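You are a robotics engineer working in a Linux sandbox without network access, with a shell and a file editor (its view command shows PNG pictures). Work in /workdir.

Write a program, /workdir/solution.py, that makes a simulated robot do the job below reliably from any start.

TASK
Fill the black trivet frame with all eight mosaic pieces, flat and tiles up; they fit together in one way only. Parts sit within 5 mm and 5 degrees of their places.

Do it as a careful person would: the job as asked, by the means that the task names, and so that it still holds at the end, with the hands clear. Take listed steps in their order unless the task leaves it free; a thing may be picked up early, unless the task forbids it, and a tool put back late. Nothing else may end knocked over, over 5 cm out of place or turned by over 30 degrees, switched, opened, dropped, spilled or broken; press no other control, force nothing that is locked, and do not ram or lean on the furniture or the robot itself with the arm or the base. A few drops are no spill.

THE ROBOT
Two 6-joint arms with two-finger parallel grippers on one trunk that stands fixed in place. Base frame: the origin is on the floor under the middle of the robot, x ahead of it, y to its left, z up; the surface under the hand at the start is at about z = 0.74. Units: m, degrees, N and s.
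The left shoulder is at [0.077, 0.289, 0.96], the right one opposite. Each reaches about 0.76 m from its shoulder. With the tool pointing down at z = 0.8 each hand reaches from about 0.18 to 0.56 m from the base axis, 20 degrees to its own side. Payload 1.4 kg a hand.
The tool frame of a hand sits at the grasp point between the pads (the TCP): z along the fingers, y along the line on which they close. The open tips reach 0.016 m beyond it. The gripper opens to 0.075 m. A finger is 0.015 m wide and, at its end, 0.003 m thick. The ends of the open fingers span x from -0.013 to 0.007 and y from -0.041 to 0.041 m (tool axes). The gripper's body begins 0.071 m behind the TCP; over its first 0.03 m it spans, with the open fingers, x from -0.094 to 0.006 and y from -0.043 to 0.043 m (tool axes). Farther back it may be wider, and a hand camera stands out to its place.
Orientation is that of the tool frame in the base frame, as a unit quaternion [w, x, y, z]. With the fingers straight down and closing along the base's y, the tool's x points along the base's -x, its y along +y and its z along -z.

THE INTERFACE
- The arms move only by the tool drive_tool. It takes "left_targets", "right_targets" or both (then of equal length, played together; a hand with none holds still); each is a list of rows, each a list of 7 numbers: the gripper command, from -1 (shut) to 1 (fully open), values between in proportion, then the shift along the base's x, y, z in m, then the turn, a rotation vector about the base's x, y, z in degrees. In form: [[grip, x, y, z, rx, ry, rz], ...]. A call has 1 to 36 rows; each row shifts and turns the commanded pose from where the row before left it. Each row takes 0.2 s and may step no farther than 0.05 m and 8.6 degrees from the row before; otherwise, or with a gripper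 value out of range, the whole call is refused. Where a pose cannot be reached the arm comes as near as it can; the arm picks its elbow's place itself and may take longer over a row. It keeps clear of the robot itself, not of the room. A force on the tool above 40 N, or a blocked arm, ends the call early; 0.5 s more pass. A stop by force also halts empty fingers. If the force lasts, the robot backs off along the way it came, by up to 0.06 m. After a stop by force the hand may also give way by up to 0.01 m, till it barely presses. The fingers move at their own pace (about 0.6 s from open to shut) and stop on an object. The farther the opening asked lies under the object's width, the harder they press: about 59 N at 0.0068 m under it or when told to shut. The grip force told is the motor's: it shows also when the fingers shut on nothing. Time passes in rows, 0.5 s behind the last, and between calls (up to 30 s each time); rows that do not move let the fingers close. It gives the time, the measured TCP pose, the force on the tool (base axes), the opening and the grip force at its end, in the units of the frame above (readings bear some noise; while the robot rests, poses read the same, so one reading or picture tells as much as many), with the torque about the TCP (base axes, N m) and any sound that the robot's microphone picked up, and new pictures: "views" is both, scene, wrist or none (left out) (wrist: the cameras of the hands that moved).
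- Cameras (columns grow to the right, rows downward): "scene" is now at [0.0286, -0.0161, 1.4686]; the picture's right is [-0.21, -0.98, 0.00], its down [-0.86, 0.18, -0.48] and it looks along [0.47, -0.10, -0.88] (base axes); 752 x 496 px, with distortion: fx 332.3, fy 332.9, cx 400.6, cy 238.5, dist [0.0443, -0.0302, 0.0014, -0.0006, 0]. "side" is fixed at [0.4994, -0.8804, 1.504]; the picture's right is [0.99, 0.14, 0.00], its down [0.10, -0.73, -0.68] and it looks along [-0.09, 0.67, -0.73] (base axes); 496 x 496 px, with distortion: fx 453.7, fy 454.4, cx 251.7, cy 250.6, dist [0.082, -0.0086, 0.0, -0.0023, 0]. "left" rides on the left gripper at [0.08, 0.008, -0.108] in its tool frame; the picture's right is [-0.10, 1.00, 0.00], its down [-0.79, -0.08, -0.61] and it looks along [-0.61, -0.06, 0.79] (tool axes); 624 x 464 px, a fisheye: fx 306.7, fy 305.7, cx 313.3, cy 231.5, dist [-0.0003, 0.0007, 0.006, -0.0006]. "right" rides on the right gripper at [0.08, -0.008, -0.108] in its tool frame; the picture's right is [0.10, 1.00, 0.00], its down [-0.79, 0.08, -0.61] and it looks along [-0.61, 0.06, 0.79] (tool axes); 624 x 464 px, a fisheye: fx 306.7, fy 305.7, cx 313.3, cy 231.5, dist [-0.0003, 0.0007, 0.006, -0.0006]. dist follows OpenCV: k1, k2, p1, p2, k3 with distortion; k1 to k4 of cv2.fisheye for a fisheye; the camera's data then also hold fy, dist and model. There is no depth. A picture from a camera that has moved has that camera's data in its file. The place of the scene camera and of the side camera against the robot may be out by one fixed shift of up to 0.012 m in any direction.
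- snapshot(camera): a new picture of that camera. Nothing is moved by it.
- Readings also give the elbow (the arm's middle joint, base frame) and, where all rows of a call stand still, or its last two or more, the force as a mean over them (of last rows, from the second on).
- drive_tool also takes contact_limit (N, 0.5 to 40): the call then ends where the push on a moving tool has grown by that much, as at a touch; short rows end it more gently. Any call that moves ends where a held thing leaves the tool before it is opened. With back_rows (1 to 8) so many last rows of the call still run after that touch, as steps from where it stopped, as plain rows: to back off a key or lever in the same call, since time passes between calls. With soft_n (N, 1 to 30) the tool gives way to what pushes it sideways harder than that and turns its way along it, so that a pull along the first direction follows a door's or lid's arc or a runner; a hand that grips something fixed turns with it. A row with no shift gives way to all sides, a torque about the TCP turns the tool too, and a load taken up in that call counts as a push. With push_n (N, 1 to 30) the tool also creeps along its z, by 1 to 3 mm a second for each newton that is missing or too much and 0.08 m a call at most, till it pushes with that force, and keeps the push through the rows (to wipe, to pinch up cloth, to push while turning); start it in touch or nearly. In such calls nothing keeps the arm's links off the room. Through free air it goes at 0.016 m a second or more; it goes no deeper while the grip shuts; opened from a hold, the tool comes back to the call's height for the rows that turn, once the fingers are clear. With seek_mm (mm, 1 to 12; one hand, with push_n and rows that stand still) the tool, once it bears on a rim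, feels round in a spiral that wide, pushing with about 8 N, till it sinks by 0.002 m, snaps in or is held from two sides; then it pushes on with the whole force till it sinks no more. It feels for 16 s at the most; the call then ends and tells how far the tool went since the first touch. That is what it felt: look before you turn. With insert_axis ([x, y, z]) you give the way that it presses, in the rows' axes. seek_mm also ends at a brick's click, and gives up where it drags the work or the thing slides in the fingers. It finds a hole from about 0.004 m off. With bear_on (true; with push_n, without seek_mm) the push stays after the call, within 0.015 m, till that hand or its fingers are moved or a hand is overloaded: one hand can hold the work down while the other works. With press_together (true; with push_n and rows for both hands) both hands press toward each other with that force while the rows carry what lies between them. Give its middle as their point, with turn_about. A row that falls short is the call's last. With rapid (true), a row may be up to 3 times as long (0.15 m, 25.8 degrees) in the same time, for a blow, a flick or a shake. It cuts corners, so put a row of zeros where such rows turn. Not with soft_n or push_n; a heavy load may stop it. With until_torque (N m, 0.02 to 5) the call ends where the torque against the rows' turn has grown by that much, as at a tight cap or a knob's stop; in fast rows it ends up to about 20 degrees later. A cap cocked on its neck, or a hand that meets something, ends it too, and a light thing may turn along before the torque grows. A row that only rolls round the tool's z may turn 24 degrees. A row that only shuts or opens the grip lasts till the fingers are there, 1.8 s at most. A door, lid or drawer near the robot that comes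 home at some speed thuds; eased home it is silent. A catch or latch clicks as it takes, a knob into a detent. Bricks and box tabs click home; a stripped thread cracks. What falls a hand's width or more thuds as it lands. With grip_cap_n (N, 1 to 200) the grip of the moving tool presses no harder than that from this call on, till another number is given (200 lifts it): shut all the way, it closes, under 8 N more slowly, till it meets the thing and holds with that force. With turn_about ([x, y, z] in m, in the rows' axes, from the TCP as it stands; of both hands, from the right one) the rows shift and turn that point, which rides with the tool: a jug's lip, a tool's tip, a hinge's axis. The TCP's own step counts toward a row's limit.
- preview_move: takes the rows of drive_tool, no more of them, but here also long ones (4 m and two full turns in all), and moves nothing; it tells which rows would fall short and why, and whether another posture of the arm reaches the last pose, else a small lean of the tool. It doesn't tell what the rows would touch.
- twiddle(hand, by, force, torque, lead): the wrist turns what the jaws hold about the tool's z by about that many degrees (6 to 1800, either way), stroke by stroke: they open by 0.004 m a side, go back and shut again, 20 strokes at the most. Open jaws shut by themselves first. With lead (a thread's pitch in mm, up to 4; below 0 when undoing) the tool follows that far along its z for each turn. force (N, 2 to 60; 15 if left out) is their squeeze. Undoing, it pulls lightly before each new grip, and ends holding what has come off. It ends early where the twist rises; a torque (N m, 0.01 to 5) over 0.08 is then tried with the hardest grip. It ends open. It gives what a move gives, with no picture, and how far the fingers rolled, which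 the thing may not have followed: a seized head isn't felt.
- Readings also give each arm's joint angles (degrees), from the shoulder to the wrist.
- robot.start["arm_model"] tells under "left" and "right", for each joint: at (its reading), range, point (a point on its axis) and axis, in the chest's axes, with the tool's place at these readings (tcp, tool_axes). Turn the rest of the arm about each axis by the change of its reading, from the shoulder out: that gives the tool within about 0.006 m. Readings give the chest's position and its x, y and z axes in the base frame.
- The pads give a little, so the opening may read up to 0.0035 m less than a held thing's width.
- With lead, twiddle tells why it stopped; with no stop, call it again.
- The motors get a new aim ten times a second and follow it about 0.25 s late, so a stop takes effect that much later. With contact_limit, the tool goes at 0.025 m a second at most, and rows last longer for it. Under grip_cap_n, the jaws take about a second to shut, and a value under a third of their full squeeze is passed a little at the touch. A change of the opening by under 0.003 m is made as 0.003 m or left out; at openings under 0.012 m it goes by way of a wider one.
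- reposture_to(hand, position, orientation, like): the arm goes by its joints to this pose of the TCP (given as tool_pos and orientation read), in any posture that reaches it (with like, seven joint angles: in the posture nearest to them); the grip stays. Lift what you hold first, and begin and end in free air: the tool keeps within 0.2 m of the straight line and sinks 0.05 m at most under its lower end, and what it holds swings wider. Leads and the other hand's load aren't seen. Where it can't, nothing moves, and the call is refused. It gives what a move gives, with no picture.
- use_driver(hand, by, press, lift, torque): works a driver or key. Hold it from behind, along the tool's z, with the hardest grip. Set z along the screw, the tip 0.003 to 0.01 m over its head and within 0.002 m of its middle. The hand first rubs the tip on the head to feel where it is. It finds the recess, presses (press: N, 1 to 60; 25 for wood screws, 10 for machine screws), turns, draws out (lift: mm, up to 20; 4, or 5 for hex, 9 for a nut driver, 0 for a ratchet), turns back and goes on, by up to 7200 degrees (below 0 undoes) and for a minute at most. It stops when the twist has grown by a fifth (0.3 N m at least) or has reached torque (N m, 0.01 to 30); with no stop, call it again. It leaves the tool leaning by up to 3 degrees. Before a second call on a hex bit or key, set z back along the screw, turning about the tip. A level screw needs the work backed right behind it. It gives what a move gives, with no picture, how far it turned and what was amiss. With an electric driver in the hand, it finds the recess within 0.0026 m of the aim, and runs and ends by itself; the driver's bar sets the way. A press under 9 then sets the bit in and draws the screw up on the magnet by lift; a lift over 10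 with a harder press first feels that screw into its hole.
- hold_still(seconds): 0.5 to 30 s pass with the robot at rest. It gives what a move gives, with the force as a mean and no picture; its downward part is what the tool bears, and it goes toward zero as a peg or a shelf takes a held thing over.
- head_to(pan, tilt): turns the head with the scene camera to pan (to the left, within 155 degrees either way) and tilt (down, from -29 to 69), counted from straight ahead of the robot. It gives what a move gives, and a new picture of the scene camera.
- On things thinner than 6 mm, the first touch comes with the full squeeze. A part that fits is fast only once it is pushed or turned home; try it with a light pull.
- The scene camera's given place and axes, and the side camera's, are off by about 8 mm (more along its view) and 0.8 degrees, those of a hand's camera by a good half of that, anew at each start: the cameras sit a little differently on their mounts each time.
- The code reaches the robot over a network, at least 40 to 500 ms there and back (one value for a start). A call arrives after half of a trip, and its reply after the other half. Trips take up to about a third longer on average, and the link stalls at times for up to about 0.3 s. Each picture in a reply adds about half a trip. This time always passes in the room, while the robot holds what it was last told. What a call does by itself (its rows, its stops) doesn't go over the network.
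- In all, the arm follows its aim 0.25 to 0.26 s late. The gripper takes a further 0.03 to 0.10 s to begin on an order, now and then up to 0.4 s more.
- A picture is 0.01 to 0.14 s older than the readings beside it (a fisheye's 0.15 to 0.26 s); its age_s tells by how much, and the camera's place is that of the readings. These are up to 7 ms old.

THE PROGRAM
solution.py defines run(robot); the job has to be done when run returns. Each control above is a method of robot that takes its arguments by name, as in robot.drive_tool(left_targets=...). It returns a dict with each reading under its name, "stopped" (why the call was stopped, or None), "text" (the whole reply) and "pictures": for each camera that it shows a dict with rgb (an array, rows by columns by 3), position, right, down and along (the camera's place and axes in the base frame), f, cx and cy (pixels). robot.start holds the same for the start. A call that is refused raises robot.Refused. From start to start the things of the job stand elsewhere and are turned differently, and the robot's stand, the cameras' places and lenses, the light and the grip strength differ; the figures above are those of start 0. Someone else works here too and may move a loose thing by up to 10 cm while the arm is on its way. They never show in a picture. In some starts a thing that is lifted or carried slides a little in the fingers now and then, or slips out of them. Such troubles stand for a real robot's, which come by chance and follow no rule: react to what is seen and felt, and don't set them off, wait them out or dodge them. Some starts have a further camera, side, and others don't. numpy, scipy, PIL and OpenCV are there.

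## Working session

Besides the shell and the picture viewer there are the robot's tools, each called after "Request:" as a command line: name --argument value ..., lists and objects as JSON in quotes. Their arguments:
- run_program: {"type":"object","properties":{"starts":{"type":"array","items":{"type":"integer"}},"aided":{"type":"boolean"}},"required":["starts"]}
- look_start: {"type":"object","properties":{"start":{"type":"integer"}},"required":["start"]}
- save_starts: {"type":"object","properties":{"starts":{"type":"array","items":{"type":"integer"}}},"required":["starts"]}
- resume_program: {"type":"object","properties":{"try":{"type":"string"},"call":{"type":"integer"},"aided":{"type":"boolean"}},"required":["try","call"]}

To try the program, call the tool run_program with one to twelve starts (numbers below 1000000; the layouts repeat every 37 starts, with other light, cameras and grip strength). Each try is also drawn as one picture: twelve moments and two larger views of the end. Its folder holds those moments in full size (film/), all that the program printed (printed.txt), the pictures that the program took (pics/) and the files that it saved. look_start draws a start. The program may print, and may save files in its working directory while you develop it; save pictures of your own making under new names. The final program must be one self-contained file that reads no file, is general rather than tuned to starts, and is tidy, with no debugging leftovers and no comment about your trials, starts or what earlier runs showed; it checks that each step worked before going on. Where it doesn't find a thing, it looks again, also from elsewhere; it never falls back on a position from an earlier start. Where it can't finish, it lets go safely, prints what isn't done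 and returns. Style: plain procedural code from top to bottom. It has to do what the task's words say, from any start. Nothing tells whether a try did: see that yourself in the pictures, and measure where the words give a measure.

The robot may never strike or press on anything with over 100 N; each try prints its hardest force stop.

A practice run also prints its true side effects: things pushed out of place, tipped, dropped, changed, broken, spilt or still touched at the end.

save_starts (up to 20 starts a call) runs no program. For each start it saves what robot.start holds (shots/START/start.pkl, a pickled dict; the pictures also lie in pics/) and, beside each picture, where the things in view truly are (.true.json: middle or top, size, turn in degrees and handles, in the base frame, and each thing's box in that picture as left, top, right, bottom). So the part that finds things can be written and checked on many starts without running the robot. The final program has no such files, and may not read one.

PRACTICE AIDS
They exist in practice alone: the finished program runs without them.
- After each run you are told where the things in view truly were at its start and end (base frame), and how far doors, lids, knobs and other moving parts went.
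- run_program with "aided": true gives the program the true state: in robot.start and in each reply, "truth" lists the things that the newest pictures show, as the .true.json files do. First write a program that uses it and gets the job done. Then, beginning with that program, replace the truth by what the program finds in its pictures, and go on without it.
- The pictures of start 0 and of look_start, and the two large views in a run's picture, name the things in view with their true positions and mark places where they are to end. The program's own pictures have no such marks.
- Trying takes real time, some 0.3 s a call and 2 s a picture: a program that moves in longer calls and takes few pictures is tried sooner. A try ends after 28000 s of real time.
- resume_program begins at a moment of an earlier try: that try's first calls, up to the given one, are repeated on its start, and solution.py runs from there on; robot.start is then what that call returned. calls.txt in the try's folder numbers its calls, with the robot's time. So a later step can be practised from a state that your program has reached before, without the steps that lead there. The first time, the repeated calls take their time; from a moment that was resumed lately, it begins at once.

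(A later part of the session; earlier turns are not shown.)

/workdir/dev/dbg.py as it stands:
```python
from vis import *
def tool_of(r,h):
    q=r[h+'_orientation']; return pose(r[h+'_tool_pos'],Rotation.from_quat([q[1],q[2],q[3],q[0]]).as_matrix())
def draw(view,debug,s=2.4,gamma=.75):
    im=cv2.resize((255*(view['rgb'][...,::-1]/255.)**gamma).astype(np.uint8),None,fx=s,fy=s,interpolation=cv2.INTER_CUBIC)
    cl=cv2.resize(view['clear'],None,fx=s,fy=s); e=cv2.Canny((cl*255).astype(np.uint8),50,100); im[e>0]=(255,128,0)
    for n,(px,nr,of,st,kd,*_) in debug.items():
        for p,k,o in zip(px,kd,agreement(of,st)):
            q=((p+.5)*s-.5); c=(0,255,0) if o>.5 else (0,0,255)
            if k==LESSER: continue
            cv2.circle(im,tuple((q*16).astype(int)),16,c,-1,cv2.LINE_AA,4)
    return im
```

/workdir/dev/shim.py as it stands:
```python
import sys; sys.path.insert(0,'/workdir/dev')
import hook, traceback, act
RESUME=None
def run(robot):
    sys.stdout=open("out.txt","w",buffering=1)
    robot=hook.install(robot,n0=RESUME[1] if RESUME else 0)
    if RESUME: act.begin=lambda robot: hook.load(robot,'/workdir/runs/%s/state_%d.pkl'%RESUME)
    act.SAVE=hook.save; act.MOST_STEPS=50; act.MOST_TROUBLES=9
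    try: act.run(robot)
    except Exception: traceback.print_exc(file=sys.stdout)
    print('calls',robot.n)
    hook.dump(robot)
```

Request:
run_program --starts '[200,201,202,203,204,205,206,207,208,209,210,211]' --aided false

```text
start 200: the program ran to its end; ended at 550 s after 311 calls; force stops 0; side effects: none; picture: runs/031_start200/film.png
truly, at the start (base frame, m): trivet frame middle [0.501, -0.172, 0.747], turned 92.0 degrees; mosaic piece middle [0.368, -0.355, 0.748], turned 122.0 degrees; mosaic piece middle [0.413, 0.108, 0.748], turned 15.0 degrees; mosaic piece middle [0.473, -0.394, 0.748], turned -27.0 degrees; mosaic piece middle [0.42, 0.0, 0.748], turned -166.0 degrees; mosaic piece middle [0.665, -0.446, 0.748], turned -86.0 degrees; mosaic piece middle [0.528, 0.117, 0.748], turned -175.0 degrees; mosaic piece middle [0.581, -0.329, 0.748], turned -93.0 degrees; mosaic piece middle [0.666, 0.225, 0.748], turned -174.0 degrees
truly, at the end (base frame, m): trivet frame middle [0.501, -0.172, 0.747], turned 92.0 degrees; mosaic piece middle [0.476, -0.199, 0.756], turned -177.0 degrees; mosaic piece middle [0.552, -0.157, 0.756], turned -178.0 degrees; mosaic piece middle [0.54, -0.221, 0.756], turned -178.0 degrees; mosaic piece middle [0.487, -0.134, 0.756], turned -179.0 degrees; mosaic piece middle [0.447, -0.135, 0.756], turned -178.0 degrees; mosaic piece middle [0.539, -0.132, 0.756], turned -178.0 degrees; mosaic piece middle [0.514, -0.184, 0.756], turned -178.0 degrees; mosaic piece middle [0.463, -0.212, 0.756], turned -178.0 degrees
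truly, parts that move: gift carton back top flap turns from 90 (shut) to 0 (open) degrees: 0 at the start, 0 to 0 on the way, 0 at the end
Done: all eight pieces lie in the frame.

start 201: the program ran to its end; ended at 483 s after 234 calls; force stops 0; side effects: none; picture: runs/031_start201/film.png
truly, at the start (base frame, m): trivet frame middle [0.403, -0.076, 0.747], turned -170.0 degrees; mosaic piece middle [0.586, -0.323, 0.748], turned 99.0 degrees; mosaic piece middle [0.585, 0.313, 0.748], turned -38.0 degrees; mosaic piece middle [0.394, -0.455, 0.748], turned 115.0 degrees; mosaic piece middle [0.393, 0.108, 0.748], turned -68.0 degrees; mosaic piece middle [0.601, -0.182, 0.748], turned 97.0 degrees; mosaic piece middle [0.412, 0.323, 0.748], turned -19.0 degrees; mosaic piece middle [0.478, -0.31, 0.748], turned 169.0 degrees; mosaic piece middle [0.592, 0.043, 0.748], turned -103.0 degrees
truly, at the end (base frame, m): trivet frame middle [0.403, -0.076, 0.747], turned -170.0 degrees; mosaic piece middle [0.382, -0.105, 0.756], turned -170.0 degrees; mosaic piece middle [0.453, -0.053, 0.756], turned -170.0 degrees; mosaic piece middle [0.449, -0.119, 0.756], turned -170.0 degrees; mosaic piece middle [0.385, -0.04, 0.756], turned -170.0 degrees; mosaic piece middle [0.345, -0.046, 0.756], turned -170.0 degrees; mosaic piece middle [0.436, -0.031, 0.756], turned -170.0 degrees; mosaic piece middle [0.417, -0.086, 0.756], turned -170.0 degrees; mosaic piece middle [0.37, -0.12, 0.756], turned -170.0 degrees
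truly, parts that move: gift carton left top flap turns from 90 (shut) to 0 (open) degrees: 0 at the start, 0 to 0 on the way, 0 at the end; gift carton front top flap turns from 90 (shut) to 0 (open) degrees: 0 at the start, 0 to 0 on the way, 0 at the end
Done: all eight pieces lie in the frame.

start 202: the program ran to its end; ended at 3392 s after 2418 calls; force stops 68, the hardest at 45 N; side effects: none; picture: runs/031_start202/film.png
truly, at the start (base frame, m): trivet frame middle [0.445, -0.236, 0.747], turned 101.0 degrees; mosaic piece middle [0.366, -0.508, 0.748], turned -96.0 degrees; mosaic piece middle [0.67, 0.213, 0.748], turned 171.0 degrees; mosaic piece middle [0.537, -0.417, 0.748], turned -86.0 degrees; mosaic piece middle [0.386, -0.065, 0.748], turned -149.0 degrees; mosaic piece middle [0.406, -0.415, 0.748], turned -82.0 degrees; mosaic piece middle [0.428, 0.132, 0.748], turned -63.0 degrees; mosaic piece middle [0.47, -0.555, 0.748], turned -103.0 degrees; mosaic piece middle [0.515, 0.003, 0.748], turned -39.0 degrees
truly, at the end (base frame, m): trivet frame middle [0.45, -0.395, 0.747], turned 59.0 degrees; mosaic piece middle [0.522, -0.378, 0.756], turned -31.0 degrees; mosaic piece middle [0.397, -0.379, 0.756], turned -31.0 degrees; mosaic piece middle [0.559, -0.468, 0.748], turned -48.0 degrees; mosaic piece middle [0.44, -0.435, 0.756], turned -31.0 degrees; mosaic piece middle [0.475, -0.456, 0.756], turned -31.0 degrees; mosaic piece middle [0.396, -0.408, 0.756], turned -30.0 degrees; mosaic piece middle [0.445, -0.374, 0.756], turned -26.0 degrees; mosaic piece middle [0.442, -0.045, 0.748], turned -62.0 degrees
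truly, parts that move: gift carton right top flap turns from 90 (shut) to 0 (open) degrees: -0 at the start, -0 to -0 on the way, -0 at the end
Trouble: red does not get past the rim
Trouble: red does not pass its neighbours
Trouble: red does not pass its neighbours
Trouble: red does not pass its neighbours
Trouble: red does not pass its neighbours
Trouble: red does not pass its neighbours
Trouble: red does not pass its neighbours
Trouble: red does not pass its neighbours
Trouble: red does not pass its neighbours
Trouble: red does not pass its neighbours
Trouble: red does not pass its neighbours
Trouble: red does not pass its neighbours
Trouble: red does not pass its neighbours
Trouble: red does not pass its neighbours
Trouble: red does not pass its neighbours
Trouble: red does not pass its neighbours
Trouble: lost sight of frame
Trouble: red does not pass its neighbours
Trouble: red does not pass its neighbours
Trouble: red does not pass its neighbours
Trouble: red does not pass its neighbours
Trouble: red does not pass its neighbours
Trouble: red does not pass its neighbours
Trouble: red does not pass its neighbours
Trouble: red does not pass its neighbours
Trouble: red does not pass its neighbours
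Not done: these pieces are not in their seats: red, blue

start 203: the program ran to its end; ended at 464 s after 245 calls; force stops 0; side effects: none; picture: runs/031_start203/film.png
truly, at the start (base frame, m): trivet frame middle [0.36, -0.112, 0.747], turned 101.0 degrees; mosaic piece middle [0.557, -0.031, 0.748], turned -128.0 degrees; mosaic piece middle [0.517, 0.198, 0.748], turned -143.0 degrees; mosaic piece middle [0.408, -0.551, 0.748], turned 149.0 degrees; mosaic piece middle [0.452, 0.086, 0.748], turned -166.0 degrees; mosaic piece middle [0.505, -0.314, 0.748], turned -29.0 degrees; mosaic piece middle [0.395, 0.259, 0.748], turned 133.0 degrees; mosaic piece middle [0.383, -0.37, 0.748], turned 42.0 degrees; mosaic piece middle [0.558, 0.083, 0.748], turned 90.0 degrees
truly, at the end (base frame, m): trivet frame middle [0.36, -0.112, 0.747], turned 101.0 degrees; mosaic piece middle [0.341, -0.142, 0.756], turned -168.0 degrees; mosaic piece middle [0.409, -0.089, 0.756], turned -168.0 degrees; mosaic piece middle [0.408, -0.154, 0.756], turned -168.0 degrees; mosaic piece middle [0.341, -0.077, 0.756], turned -169.0 degrees; mosaic piece middle [0.303, -0.084, 0.756], turned -169.0 degrees; mosaic piece middle [0.391, -0.067, 0.756], turned -168.0 degrees; mosaic piece middle [0.376, -0.122, 0.756], turned -168.0 degrees; mosaic piece middle [0.33, -0.157, 0.756], turned -168.0 degrees
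truly, parts that move: gift carton front top flap turns from 90 (shut) to 0 (open) degrees: 0 at the start, 0 to 0 on the way, 0 at the end; gift carton left top flap turns from 90 (shut) to 0 (open) degrees: 0 at the start, 0 to 0 on the way, 0 at the end
Done: all eight pieces lie in the frame.

start 204: the program ran to its end; ended at 531 s after 290 calls; force stops 0; side effects: none; picture: runs/031_start204/film.png
truly, at the start (base frame, m): trivet frame middle [0.5, -0.094, 0.747], turned 10.0 degrees; mosaic piece middle [0.534, -0.258, 0.748], turned -48.0 degrees; mosaic piece middle [0.627, 0.203, 0.748], turned 113.0 degrees; mosaic piece middle [0.541, -0.5, 0.748], turned -68.0 degrees; mosaic piece middle [0.448, 0.078, 0.748], turned 92.0 degrees; mosaic piece middle [0.644, -0.292, 0.748], turned -164.0 degrees; mosaic piece middle [0.499, 0.247, 0.748], turned -126.0 degrees; mosaic piece middle [0.49, -0.356, 0.748], turned 9.0 degrees; mosaic piece middle [0.567, 0.089, 0.748], turned 49.0 degrees
truly, at the end (base frame, m): trivet frame middle [0.5, -0.094, 0.747], turned 10.0 degrees; mosaic piece middle [0.479, -0.123, 0.756], turned -170.0 degrees; mosaic piece middle [0.548, -0.07, 0.756], turned -170.0 degrees; mosaic piece middle [0.547, -0.136, 0.756], turned -170.0 degrees; mosaic piece middle [0.48, -0.057, 0.756], turned -169.0 degrees; mosaic piece middle [0.442, -0.064, 0.756], turned -170.0 degrees; mosaic piece middle [0.531, -0.048, 0.756], turned -170.0 degrees; mosaic piece middle [0.515, -0.102, 0.756], turned -169.0 degrees; mosaic piece middle [0.468, -0.138, 0.756], turned -170.0 degrees
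truly, parts that move: gift carton right top flap turns from 90 (shut) to 0 (open) degrees: -0 at the start, -0 to -0 on the way, -0 at the end; gift carton back top flap turns from 90 (shut) to 0 (open) degrees: 0 at the start, 0 to 0 on the way, 0 at the end
Trouble: white is no longer where it was
Done: all eight pieces lie in the frame.

start 205: the program ran to its end; ended at 577 s after 309 calls; force stops 0; side effects: none; picture: runs/031_start205/film.png
truly, at the start (base frame, m): trivet frame middle [0.373, -0.221, 0.747], turned -91.0 degrees; mosaic piece middle [0.266, -0.388, 0.748], turned -154.0 degrees; mosaic piece middle [0.476, -0.073, 0.748], turned -167.0 degrees; mosaic piece middle [0.405, -0.509, 0.748], turned 121.0 degrees; mosaic piece middle [0.284, -0.046, 0.748], turned -154.0 degrees; mosaic piece middle [0.488, -0.401, 0.748], turned -169.0 degrees; mosaic piece middle [0.491, 0.144, 0.748], turned 11.0 degrees; mosaic piece middle [0.406, -0.652, 0.748], turned -42.0 degrees; mosaic piece middle [0.327, 0.14, 0.748], turned 92.0 degrees; leaflet middle [0.671, -0.24, 0.873], turned 90.0 degrees
truly, at the end (base frame, m): trivet frame middle [0.373, -0.221, 0.747], turned -91.0 degrees; mosaic piece middle [0.348, -0.246, 0.756], turned 179.0 degrees; mosaic piece middle [0.426, -0.207, 0.756], turned 179.0 degrees; mosaic piece middle [0.411, -0.273, 0.756], turned 178.0 degrees; mosaic piece middle [0.362, -0.181, 0.756], turned 179.0 degrees; mosaic piece middle [0.323, -0.18, 0.756], turned 179.0 degrees; mosaic piece middle [0.414, -0.182, 0.756], turned 179.0 degrees; mosaic piece middle [0.387, -0.232, 0.756], turned 179.0 degrees; mosaic piece middle [0.334, -0.257, 0.756], turned 179.0 degrees
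truly, parts that move: gift carton back top flap turns from 90 (shut) to 0 (open) degrees: 0 at the start, 0 to 0 on the way, 0 at the end
Trouble: teal slipped out of the fingers
Trouble: teal slipped out of the fingers
Done: all eight pieces lie in the frame.

start 206: the program ran to its end; ended at 669 s after 306 calls; force stops 0; side effects: none; picture: runs/031_start206/film.png
truly, at the start (base frame, m): trivet frame middle [0.501, -0.159, 0.747], turned 179.0 degrees; mosaic piece middle [0.368, -0.287, 0.748], turned 170.0 degrees; mosaic piece middle [0.476, 0.001, 0.748], turned 148.0 degrees; mosaic piece middle [0.369, -0.509, 0.748], turned -31.0 degrees; mosaic piece middle [0.376, 0.014, 0.748], turned -93.0 degrees; mosaic piece middle [0.61, -0.331, 0.748], turned 146.0 degrees; mosaic piece middle [0.464, 0.184, 0.748], turned -26.0 degrees; mosaic piece middle [0.548, -0.468, 0.748], turned 112.0 degrees; mosaic piece middle [0.591, 0.045, 0.748], turned 177.0 degrees
truly, at the end (base frame, m): trivet frame middle [0.501, -0.159, 0.747], turned 179.0 degrees; mosaic piece middle [0.475, -0.184, 0.756], turned 179.0 degrees; mosaic piece middle [0.554, -0.147, 0.756], turned 179.0 degrees; mosaic piece middle [0.538, -0.212, 0.756], turned 179.0 degrees; mosaic piece middle [0.49, -0.121, 0.756], turned 179.0 degrees; mosaic piece middle [0.449, -0.119, 0.756], turned 179.0 degrees; mosaic piece middle [0.542, -0.121, 0.756], turned -180.0 degrees; mosaic piece middle [0.513, -0.172, 0.756], turned 179.0 degrees; mosaic piece middle [0.461, -0.196, 0.756], turned 179.0 degrees
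truly, parts that move: gift carton left top flap turns from 90 (shut) to 0 (open) degrees: 0 at the start, 0 to 0 on the way, 0 at the end; gift carton front top flap turns from 90 (shut) to 0 (open) degrees: 0 at the start, 0 to 0 on the way, 0 at the end
Trouble: green slipped out of the fingers
Done: all eight pieces lie in the frame.

start 207: the program ran to its end; ended at 479 s after 274 calls; force stops 0; side effects: none; picture: runs/031_start207/film.png
truly, at the start (base frame, m): trivet frame middle [0.405, -0.178, 0.747], turned -81.0 degrees; mosaic piece middle [0.557, -0.179, 0.748], turned 158.0 degrees; mosaic piece middle [0.329, 0.172, 0.748], turned -169.0 degrees; mosaic piece middle [0.337, -0.389, 0.748], turned -36.0 degrees; mosaic piece middle [0.44, 0.013, 0.748], turned -82.0 degrees; mosaic piece middle [0.581, -0.417, 0.748], turned -57.0 degrees; mosaic piece middle [0.505, 0.304, 0.748], turned 76.0 degrees; mosaic piece middle [0.565, -0.52, 0.748], turned -101.0 degrees; mosaic piece middle [0.566, 0.068, 0.748], turned 89.0 degrees
truly, at the end (base frame, m): trivet frame middle [0.405, -0.178, 0.747], turned -81.0 degrees; mosaic piece middle [0.384, -0.206, 0.756], turned -172.0 degrees; mosaic piece middle [0.456, -0.156, 0.756], turned -171.0 degrees; mosaic piece middle [0.451, -0.221, 0.756], turned -171.0 degrees; mosaic piece middle [0.388, -0.14, 0.756], turned -172.0 degrees; mosaic piece middle [0.349, -0.146, 0.756], turned -172.0 degrees; mosaic piece middle [0.439, -0.133, 0.756], turned -171.0 degrees; mosaic piece middle [0.42, -0.188, 0.756], turned -171.0 degrees; mosaic piece middle [0.373, -0.22, 0.756], turned -172.0 degrees
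truly, parts that move: gift carton left top flap turns from 90 (shut) to 0 (open) degrees: 0 at the start, 0 to 0 on the way, 0 at the end; gift carton front top flap turns from 90 (shut) to 0 (open) degrees: 0 at the start, 0 to 0 on the way, 0 at the end; gift carton back top flap turns from 90 (shut) to 0 (open) degrees: 0 at the start, 0 to 0 on the way, 0 at the end
Done: all eight pieces lie in the frame.

start 208: the program ran to its end; ended at 581 s after 354 calls; force stops 0; side effects: none; picture: runs/031_start208/film.png
truly, at the start (base frame, m): trivet frame middle [0.449, -0.062, 0.747], turned 86.0 degrees; mosaic piece middle [0.47, -0.476, 0.748], turned 14.0 degrees; mosaic piece middle [0.31, 0.257, 0.748], turned 156.0 degrees; mosaic piece middle [0.295, -0.456, 0.748], turned 166.0 degrees; mosaic piece middle [0.273, -0.148, 0.748], turned 26.0 degrees; mosaic piece middle [0.501, -0.232, 0.748], turned 171.0 degrees; mosaic piece middle [0.294, 0.028, 0.748], turned -103.0 degrees; mosaic piece middle [0.363, -0.285, 0.748], turned -55.0 degrees; mosaic piece middle [0.446, 0.123, 0.748], turned -101.0 degrees; leaflet middle [0.671, -0.04, 0.873], turned 90.0 degrees
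truly, at the end (base frame, m): trivet frame middle [0.449, -0.062, 0.747], turned 86.0 degrees; mosaic piece middle [0.421, -0.085, 0.756], turned 175.0 degrees; mosaic piece middle [0.503, -0.05, 0.756], turned 177.0 degrees; mosaic piece middle [0.483, -0.116, 0.756], turned 176.0 degrees; mosaic piece middle [0.441, -0.021, 0.756], turned 176.0 degrees; mosaic piece middle [0.4, -0.018, 0.756], turned 175.0 degrees; mosaic piece middle [0.492, -0.025, 0.756], turned 177.0 degrees; mosaic piece middle [0.46, -0.074, 0.756], turned 176.0 degrees; mosaic piece middle [0.407, -0.096, 0.756], turned 176.0 degrees
truly, parts that move: gift carton front top flap turns from 90 (shut) to 0 (open) degrees: 0 at the start, 0 to 0 on the way, 0 at the end; gift carton left top flap turns from 90 (shut) to 0 (open) degrees: 0 at the start, 0 to 0 on the way, 0 at the end
Trouble: teal is no longer where it was
Trouble: blue does not get past the rim
Done: all eight pieces lie in the frame.

start 209: the program ran to its end; ended at 498 s after 303 calls; force stops 0; side effects: none; picture: runs/031_start209/film.png
truly, at the start (base frame, m): trivet frame middle [0.586, -0.244, 0.747], turned 139.0 degrees; mosaic piece middle [0.377, -0.533, 0.748], turned -37.0 degrees; mosaic piece middle [0.573, 0.143, 0.748], turned -6.0 degrees; mosaic piece middle [0.48, -0.566, 0.748], turned -45.0 degrees; mosaic piece middle [0.429, -0.02, 0.748], turned 5.0 degrees; mosaic piece middle [0.476, -0.425, 0.748], turned 96.0 degrees; mosaic piece middle [0.439, 0.089, 0.748], turned -12.0 degrees; mosaic piece middle [0.598, -0.512, 0.748], turned 117.0 degrees; mosaic piece middle [0.606, -0.01, 0.748], turned 36.0 degrees
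truly, at the end (base frame, m): trivet frame middle [0.586, -0.244, 0.747], turned 139.0 degrees; mosaic piece middle [0.584, -0.209, 0.756], turned 49.0 degrees; mosaic piece middle [0.562, -0.293, 0.756], turned 49.0 degrees; mosaic piece middle [0.522, -0.24, 0.756], turned 48.0 degrees; mosaic piece middle [0.624, -0.261, 0.756], turned 48.0 degrees; mosaic piece middle [0.649, -0.232, 0.756], turned 48.0 degrees; mosaic piece middle [0.589, -0.3, 0.756], turned 49.0 degrees; mosaic piece middle [0.569, -0.246, 0.756], turned 48.0 degrees; mosaic piece middle [0.584, -0.19, 0.756], turned 48.0 degrees
truly, parts that move: gift carton back top flap turns from 90 (shut) to 0 (open) degrees: 0 at the start, 0 to 0 on the way, 0 at the end
Trouble: white is no longer where it was
Trouble: white slipped out of the fingers
Done: all eight pieces lie in the frame.

start 210: the program ran to its end; ended at 522 s after 288 calls; force stops 0; side effects: none; picture: runs/031_start210/film.png
truly, at the start (base frame, m): trivet frame middle [0.414, -0.213, 0.747], turned -89.0 degrees; mosaic piece middle [0.579, -0.566, 0.748], turned 3.0 degrees; mosaic piece middle [0.532, 0.117, 0.748], turned -28.0 degrees; mosaic piece middle [0.362, -0.502, 0.748], turned 165.0 degrees; mosaic piece middle [0.379, 0.075, 0.748], turned -22.0 degrees; mosaic piece middle [0.562, -0.346, 0.748], turned -162.0 degrees; mosaic piece middle [0.498, 0.241, 0.748], turned 77.0 degrees; mosaic piece middle [0.412, -0.389, 0.748], turned 175.0 degrees; mosaic piece middle [0.503, -0.038, 0.748], turned 87.0 degrees
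truly, at the end (base frame, m): trivet frame middle [0.414, -0.213, 0.747], turned -89.0 degrees; mosaic piece middle [0.39, -0.239, 0.756], turned -178.0 degrees; mosaic piece middle [0.466, -0.199, 0.756], turned -179.0 degrees; mosaic piece middle [0.454, -0.264, 0.756], turned -179.0 degrees; mosaic piece middle [0.401, -0.174, 0.756], turned -179.0 degrees; mosaic piece middle [0.362, -0.175, 0.756], turned -180.0 degrees; mosaic piece middle [0.453, -0.174, 0.756], turned -179.0 degrees; mosaic piece middle [0.428, -0.225, 0.756], turned -179.0 degrees; mosaic piece middle [0.377, -0.252, 0.756], turned -180.0 degrees
truly, parts that move: gift carton left top flap turns from 90 (shut) to 0 (open) degrees: 0 at the start, 0 to 0 on the way, 0 at the end; gift carton front top flap turns from 90 (shut) to 0 (open) degrees: 0 at the start, 0 to 0 on the way, 0 at the end
Trouble: white is no longer where it was
Done: all eight pieces lie in the frame.

start 211: the program ran to its end; ended at 513 s after 280 calls; force stops 0; side effects: none; picture: runs/031_start211/film.png
truly, at the start (base frame, m): trivet frame middle [0.479, -0.178, 0.747], turned 3.0 degrees; mosaic piece middle [0.308, -0.086, 0.748], turned 119.0 degrees; mosaic piece middle [0.415, 0.282, 0.748], turned 74.0 degrees; mosaic piece middle [0.326, -0.296, 0.748], turned 60.0 degrees; mosaic piece middle [0.461, 0.146, 0.748], turned 115.0 degrees; mosaic piece middle [0.439, -0.533, 0.748], turned -75.0 degrees; mosaic piece middle [0.314, 0.224, 0.748], turned 94.0 degrees; mosaic piece middle [0.376, -0.418, 0.748], turned 146.0 degrees; mosaic piece middle [0.338, 0.098, 0.748], turned 2.0 degrees
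truly, at the end (base frame, m): trivet frame middle [0.479, -0.178, 0.747], turned 3.0 degrees; mosaic piece middle [0.455, -0.204, 0.756], turned -177.0 degrees; mosaic piece middle [0.531, -0.162, 0.756], turned -177.0 degrees; mosaic piece middle [0.52, -0.227, 0.756], turned -178.0 degrees; mosaic piece middle [0.465, -0.14, 0.756], turned -177.0 degrees; mosaic piece middle [0.426, -0.141, 0.756], turned -178.0 degrees; mosaic piece middle [0.517, -0.138, 0.756], turned -177.0 degrees; mosaic piece middle [0.492, -0.19, 0.756], turned -177.0 degrees; mosaic piece middle [0.442, -0.217, 0.756], turned -178.0 degrees
Done: all eight pieces lie in the frame.
```

```bash
cd /workdir && cp solution.py dev/old/sol_031.py && ls runs/031_start202 runs/031_start202/pics | head -30 && ls runs/031_start202/pics | wc -l && head -c 1500 runs/031_start202/calls.txt && grep -n -i "stop\|force" runs/031_start202/calls.txt | head -20
```

```text
runs/031_start202:
calls.txt
film
film.png
pics
printed.txt
solution.py

runs/031_start202/pics:
000_left.json
000_left.png
000_right.json
000_right.png
000_scene.json
000_scene.png
000_side.json
000_side.png
001_left.json
001_left.png
002_right.json
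002_right.png
006_scene.json
006_scene.png
009_right.json
009_right.png
014_left.json
014_left.png
016_left.json
016_left.png
022_left.json
1940
1 0.1 s snapshot
2 0.7 s snapshot
3 6.2 s drive_tool
4 10.5 s drive_tool
5 11.7 s head_to
6 18.6 s drive_tool
7 18.7 s snapshot
8 24.6 s drive_tool
9 31.7 s drive_tool
10 31.8 s snapshot
11 33.9 s drive_tool
12 34.1 s snapshot
13 35.7 s drive_tool
14 37.2 s drive_tool
15 38.5 s drive_tool
16 40.8 s drive_tool
17 41.0 s snapshot
18 47.6 s drive_tool
19 47.8 s snapshot
20 50.2 s drive_tool
21 51.8 s drive_tool
22 53.0 s drive_tool
23 54.1 s drive_tool
24 56.4 s drive_tool
25 56.6 s snapshot
26 65.0 s drive_tool
27 65.8 s drive_tool
28 73.5 s drive_tool
29 73.7 s snapshot
30 76.1 s drive_tool
31 76.2 s snapshot
32 78.0 s drive_tool
33 79.5 s drive_tool
34 80.6 s drive_tool
35 81.8 s drive_tool
36 83.1 s drive_tool
37 85.4 s drive_tool
38 85.5 s snapshot
39 92.8 s drive_tool
40 93.0 s snapshot
41 95.6 s drive_tool
42 95.8 s snapshot
43 97.2 s drive_tool
44 97.4 s snapshot
45 99.4 s drive_tool
46 99.6 s snapshot
47 101.1 s drive_tool
48 103.4 s drive_tool
49 103.6 s snapshot
50 108.9 s drive_tool
51 116.2 s drive_tool
52 116.3 s snapshot
53 118.7 s drive_tool
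54 118.9 s snapshot
55 120.6 s drive_tool
56 122.1 s drive_tool
57 123.4 s drive_tool
58 125.7 s drive_tool
59 125.8 s snapshot
60 131.1 s drive_tool
61 131.3 s snapshot
62 133.7 s drive_tool
63 135.2 s drive_tool
64 136.5 s drive_tool
65 138.8 s drive_tool
66 138.9 s snapshot
67 146.8 s drive_tool
68 154.7 s drive_tool
69 154.9 s snapshot
70 157.3 s drive_tool
71 157.5 s snapshot
72 159.3 s drive_tool
73 160.8 s drive_tool
7
```

View /workdir/runs/031_start202/film.png

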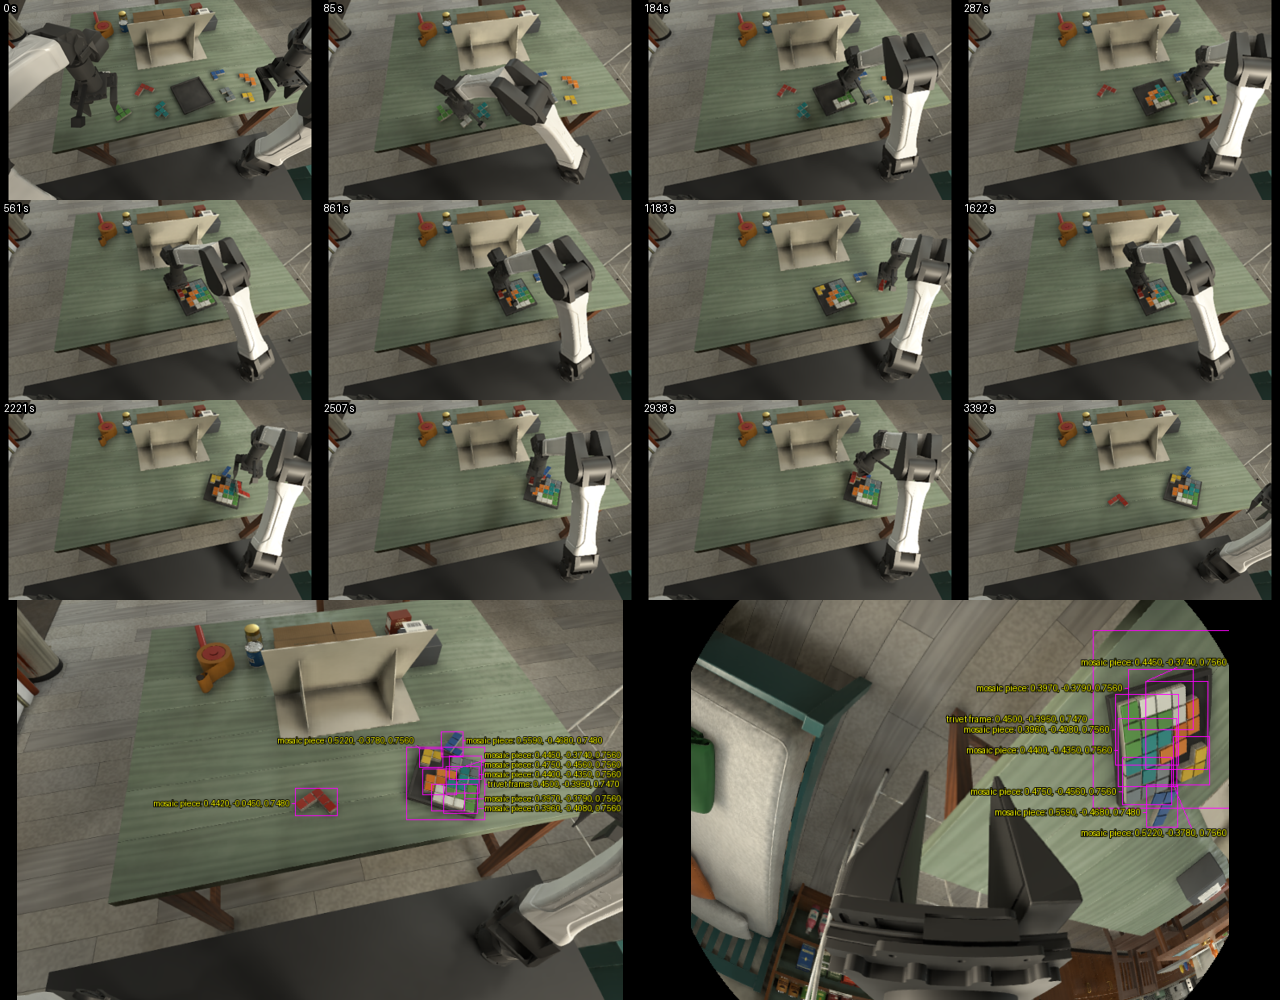

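```bash
cd /workdir && awk '$2>270 && $2<520' runs/031_start202/calls.txt | awk '{printf "%s:%s:%s ", $1,$2,substr($4,1,4)}' | head -c 5000; echo; ls runs/031_start202/pics/*.png | sed 's/.*\///' | sort -n | awk -F_ '$1>150 && $1<330' | tr '\n' ' '; cat dev/mont.py; cat dev/hook.py
```

```text
141:270.5:driv 142:270.7:snap 143:272.6:driv 144:274.9:driv 145:275.1:snap 146:279.8:driv 147:279.9:snap 148:283.1:driv 149:283.2:snap 150:285.6:driv 151:287.1:driv 152:288.1:driv 153:289.2:driv 154:290.5:driv 155:292.8:driv 156:293.0:snap 157:300.4:driv 158:300.6:snap 159:303.0:driv 160:304.1:driv 161:305.2:driv 162:306.3:driv 163:306.5:snap 164:308.9:driv 165:309.1:snap 166:311.4:driv 167:311.5:snap 168:313.5:driv 169:313.6:snap 170:315.5:driv 171:316.6:driv 172:316.7:snap 173:318.7:driv 174:318.9:snap 175:320.7:driv 176:320.9:snap 177:323.0:driv 178:325.3:driv 179:325.5:snap 180:334.7:driv 181:337.4:driv 182:337.6:snap 183:340.1:driv 184:340.3:snap 185:342.1:driv 186:343.6:driv 187:344.7:driv 188:345.8:driv 189:347.6:driv 190:349.9:driv 191:350.0:snap 192:357.2:driv 193:357.3:snap 194:359.9:driv 195:360.9:driv 196:361.1:snap 197:363.9:driv 198:364.1:snap 199:366.5:driv 200:367.6:driv 201:368.7:driv 202:368.8:snap 203:370.7:driv 204:370.8:snap 205:372.7:driv 206:375.0:driv 207:375.2:snap 208:381.8:driv 209:382.0:snap 210:385.0:driv 211:385.2:snap 212:387.0:driv 213:388.5:driv 214:389.6:driv 215:390.6:driv 216:391.9:driv 217:394.2:driv 218:394.4:snap 219:400.9:driv 220:401.1:snap 221:403.9:driv 222:405.0:driv 223:405.1:snap 224:408.1:driv 225:408.3:snap 226:410.9:driv 227:412.0:driv 228:413.1:driv 229:413.3:snap 230:415.3:driv 231:416.4:driv 232:417.4:driv 233:417.6:snap 234:419.6:driv 235:420.7:driv 236:421.8:driv 237:422.0:snap 238:424.3:driv 239:424.4:snap 240:426.8:driv 241:426.9:snap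 242:429.1:driv 243:429.3:snap 244:431.6:driv 245:431.8:snap 246:434.0:driv 247:434.2:snap 248:436.7:driv 249:436.8:snap 250:439.1:driv 251:439.2:snap 252:441.5:driv 253:441.7:snap 254:444.0:driv 255:444.2:snap 256:451.2:driv 257:451.3:snap 258:453.3:driv 259:454.8:driv 260:456.1:driv 261:458.4:driv 262:458.6:snap 263:462.3:driv 264:462.4:snap 265:465.6:driv 266:465.8:snap 267:467.9:driv 268:469.4:driv 269:470.5:driv 270:471.6:driv 271:472.7:driv 272:474.0:driv 273:476.3:driv 274:476.4:snap 275:483.2:driv 276:483.4:snap 277:486.0:driv 278:487.1:driv 279:488.2:driv 280:489.3:driv 281:489.4:snap 282:492.2:driv 283:492.4:snap 284:494.9:driv 285:495.1:snap 286:497.6:driv 287:497.8:snap 288:500.3:driv 289:500.4:snap 290:503.0:driv 291:503.1:snap 292:505.7:driv 293:505.8:snap 294:508.3:driv 295:508.5:snap 296:511.0:driv 297:511.2:snap 298:513.7:driv 299:513.8:snap 300:515.9:driv 301:516.1:snap 302:518.9:driv 
157_right.png 160_right.png 163_right.png 165_right.png 167_right.png 169_right.png 171_right.png 175_right.png 177_right.png 179_right.png 187_right.png 189_right.png 195_right.png 197_right.png 199_right.png 201_right.png 204_right.png 206_right.png 209_right.png 212_right.png 215_right.png 218_right.png 225_right.png 227_right.png 231_right.png 233_right.png 237_right.png 239_right.png 242_right.png 245_right.png 247_right.png 254_right.png 256_right.png 260_right.png 262_right.png 266_right.png 270_right.png 274_right.png 276_right.png 279_right.png 281_right.png 283_right.png 285_right.png 287_right.png 289_right.png 291_right.png 293_right.png 296_right.png 301_right.png 303_right.png 305_right.png 314_right.png 316_right.png 321_right.png 323_right.png 325_right.png 327_right.png 329_right.png import cv2,sys,numpy as np
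def mont(files,cols,out,scale=1.0):
    ims=[cv2.imread(f) for f in files]
    ims=[cv2.resize(i,None,fx=scale,fy=scale,interpolation=cv2.INTER_AREA) for i in ims]
    h=max(i.shape[0] for i in ims); w=max(i.shape[1] for i in ims)
    rows=(len(ims)+cols-1)//cols
    M=np.zeros((rows*h,cols*w,3),np.uint8)
    for k,i in enumerate(ims):
        cv2.putText(i,files[k][-34:],(3,12),0,0.4,(0,255,255),1)
        M[k//cols*h:k//cols*h+i.shape[0],k%cols*w:k%cols*w+i.shape[1]]=i
    cv2.imwrite(out,M)
if __name__=='__main__':
    mont(sys.argv[4:],int(sys.argv[2]),sys.argv[1],float(sys.argv[3]))
import sys,os,pickle,time,copy,numpy as np,cv2
from dbg import draw
np.set_printoptions(precision=1,suppress=True,linewidth=220)
class Wrap:
    def __init__(s,robot):
        s._r=robot; s.start=robot.start; s.Refused=robot.Refused; s.n=0; s.log=[]; s.last=robot.start; s.keep=[]
    def __getattr__(s,k):
        f=getattr(s._r,k)
        def g(**kw):
            r=f(**kw); s.n+=1
            if r.get('stopped') or 'out of reach' in r['text']: print('   !call',s.n,k,(r.get('stopped') or '')[:110],[l for l in r['text'].split('\n') if 'out of reach' in l])
            snd=[l for l in r['text'].split('\n') if 'sound' in l or 'heard' in l or 'thud' in l]
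            if snd: print('   !sound',s.n,snd)
            s.log.append((k,kw,{a:({c:{x:y for x,y in p.items() if x!='rgb'} for c,p in b.items()} if a=='pictures' else b) for a,b in r.items()}))
            s.last=r
            return r
        return g
def state(job):
    d={k:v for k,v in vars(job).items() if k not in('robot','reply','arms')}
    d['arms']={h:type(a)(**{**vars(a),'view':None}) for h,a in job.arms.items()}
    return copy.deepcopy(d)
def install(robot,images=True,n0=0):
    import arm,plan,act
    w=Wrap(robot); w.n=n0; os.makedirs('dbg',exist_ok=True)
    def LOG(*a,view=None):
        print('[%d]'%w.n,*a)
        if view is not None and images: cv2.imwrite('dbg/%04d.jpg'%w.n,draw(view,arm.MARKS,s=1.5),[1,80])
    def KEEP(job,a,reach,view):
        d=state(job); d.pop('ground',None); d.pop('shunned',None)
        w.keep.append((w.n,a.hand,reach,d,{k:v for k,v in w.last['pictures'][a.hand].items() if k!='rgb'}))
    for m in(arm,plan,act): m.LOG=LOG; m.KEEP=KEEP
    return w
def save(job,tag=None):
    pickle.dump(state(job),open(f'state_{tag or job.robot.n}.pkl','wb')); print('--- saved at call',job.robot.n,'clock',job.reply.get('clock'),'placed',len(job.placed))
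def dump(w):
    pickle.dump((w.log,w.keep),open('log.pkl','wb'))
def load(robot,fn):
    from types import SimpleNamespace
    return SimpleNamespace(robot=robot,reply=robot.start,**pickle.load(open(fn,'rb')))
```

```bash
cd /workdir && P=runs/031_start202/pics; python dev/mont.py /tmp/m1.png 4 0.6 $(for n in 209 212 215 218 225 227 231 233 237 239 242 245 247 254 256 260; do echo $P/${n}_right.png; done); python dev/mont.py /tmp/m2.png 4 0.6 $(for n in 262 266 270 274 276 279 281 283 285 287 289 291 293 296 301 303; do echo $P/${n}_right.png; done)
```

```text
(no output)
```

View /tmp/m1.png

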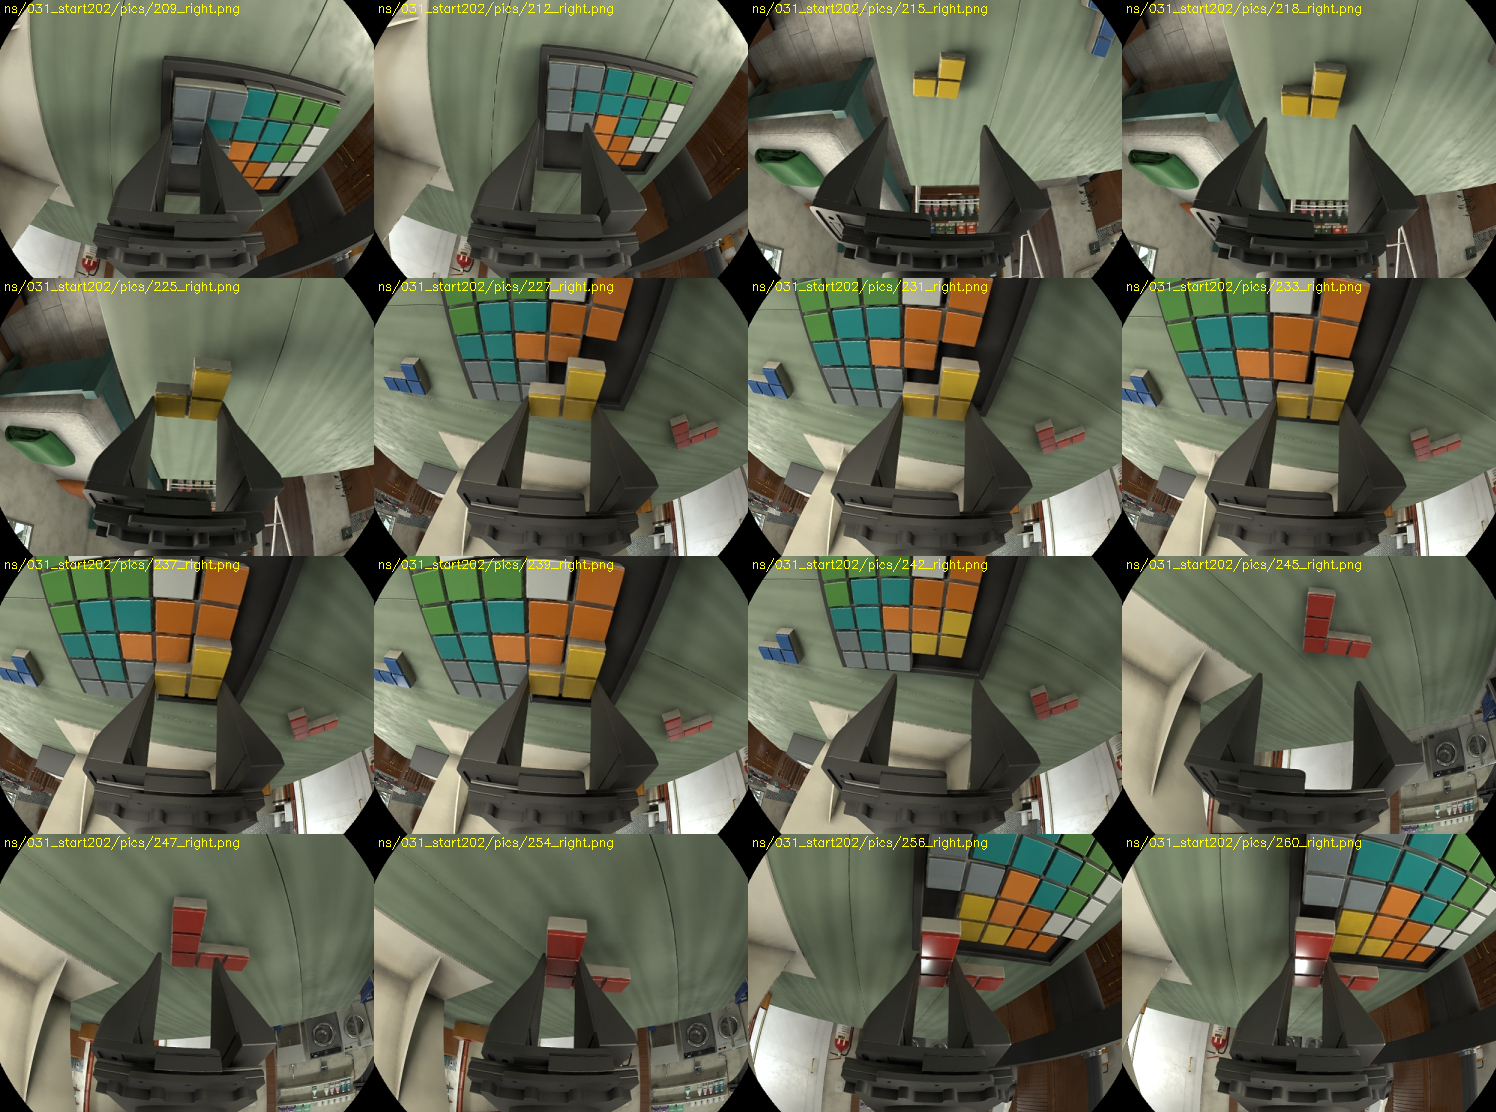

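View /tmp/m2.png

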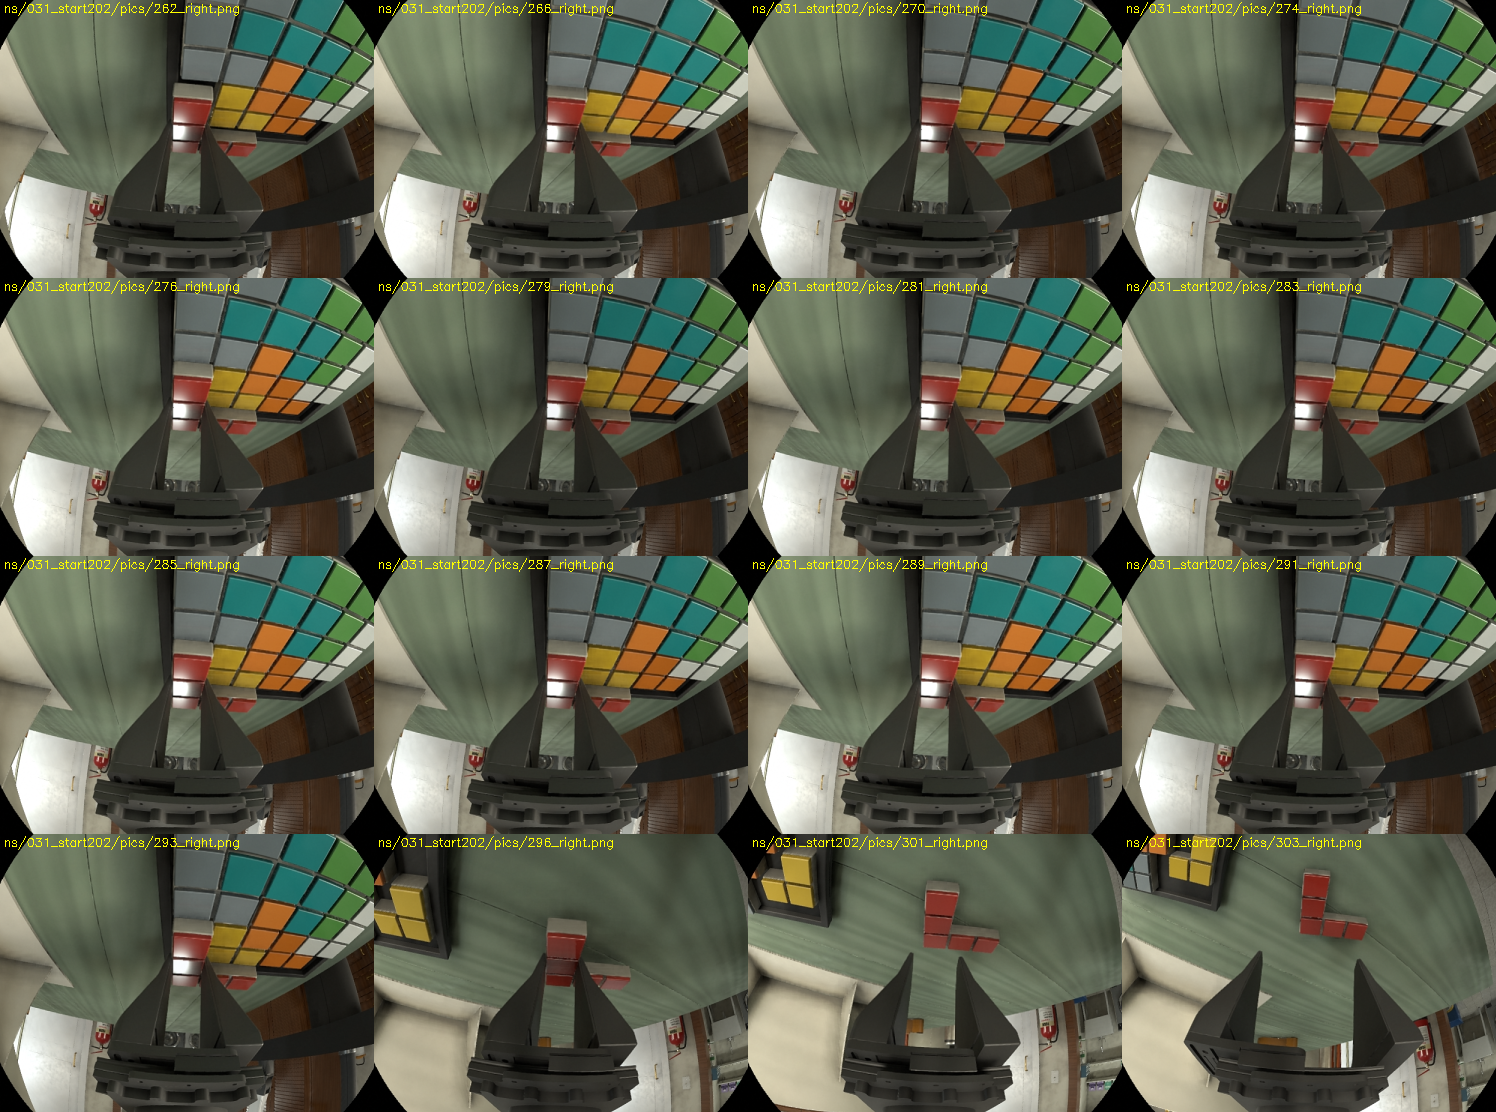

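```bash
cd /workdir && sed -i 's/act.MOST_TROUBLES=9/act.MOST_TROUBLES=2/' dev/shim.py && cp dev/shim.py solution.py && cat dev/t18.py dev/t19.py dev/rep.sh
```

```text
import sys,pickle,glob
from act import *
np.set_printoptions(precision=1,suppress=True,linewidth=200)
run=glob.glob('/workdir/runs/%s*'%sys.argv[1])[0]; log,keep=pickle.load(open(run+'/log.pkl','rb'))
a,b=int(sys.argv[2]),int(sys.argv[3]); last={}
for i,(k,kw,r) in enumerate(log,1):
    if k=='drive_tool' and a<=i<=b:
        h='left' if 'left_targets' in kw else 'right'; rows=np.array(kw[h+'_targets'])
        t=read_tool(r,h); p=read_tool([l[2] for l in log[:i-1] if h+"_orientation" in l[2]][-1],h)
        print(i,h,len(rows),'grip %.2f'%rows[-1,0],'asked',rows[:,1:].sum(0)*[1e3,1e3,1e3,1,1,1],'went',gap(t,p)*UNITS,'F',np.array(r[h+'_ft_force']),'q',np.array(r[h+'_joint angles']),'w %.1f'%(r[h+'_width']*1e3),{x:y for x,y in kw.items() if 'targets' not in x})
        if r['stopped']: print('    ',r['stopped'])
        if '-t' in sys.argv: print(r['text'][:900])
# truth of pieces relative to frame at given calls
import sys
from act import *
from data import *
np.set_printoptions(precision=1,suppress=True,linewidth=200)
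run=sys.argv[1]; TR=truths(run); names=sys.argv[2].split(','); a,b=int(sys.argv[3]),int(sys.argv[4])
for e in looks(run):
    if a<=e.n<=b:
        tr=identify(TR[e.n],e.st['things'])
        if 'frame' not in tr: continue
        f=tr['frame']; y=yaw_of(e.st['things']['frame']); fy=y+wrap(4*(np.radians(f['yaw'])-y))/4
        out=[]
        for n in names:
            if n in tr:
                t=tr[n]; d=turn(-UP*fy)@(np.array(t['centre'])-[*f['centre'][:2],.756])-HOME[n]
                out.append('%s %s yaw %.1f tilt %.1f'%(n,d*1e3,np.degrees(wrap(np.radians(t['yaw'])-fy)),t['tilt']))
        print(e.n,' | '.join(out))
cd /workdir/runs; for r in $(ls -d $1*); do echo "== $r $(tail -2 $r/out.txt | tr '\n' ' ' | cut -c1-110) picks $(grep -c 'at grasp' $r/out.txt) pushes $(grep -c ' push ' $r/out.txt)"; grep -E "Trouble|!call|!sound|Error|askew" $r/out.txt | grep -vE "held thing left|changed by as much" | cut -c1-150 | head -${2:-12}; done
```

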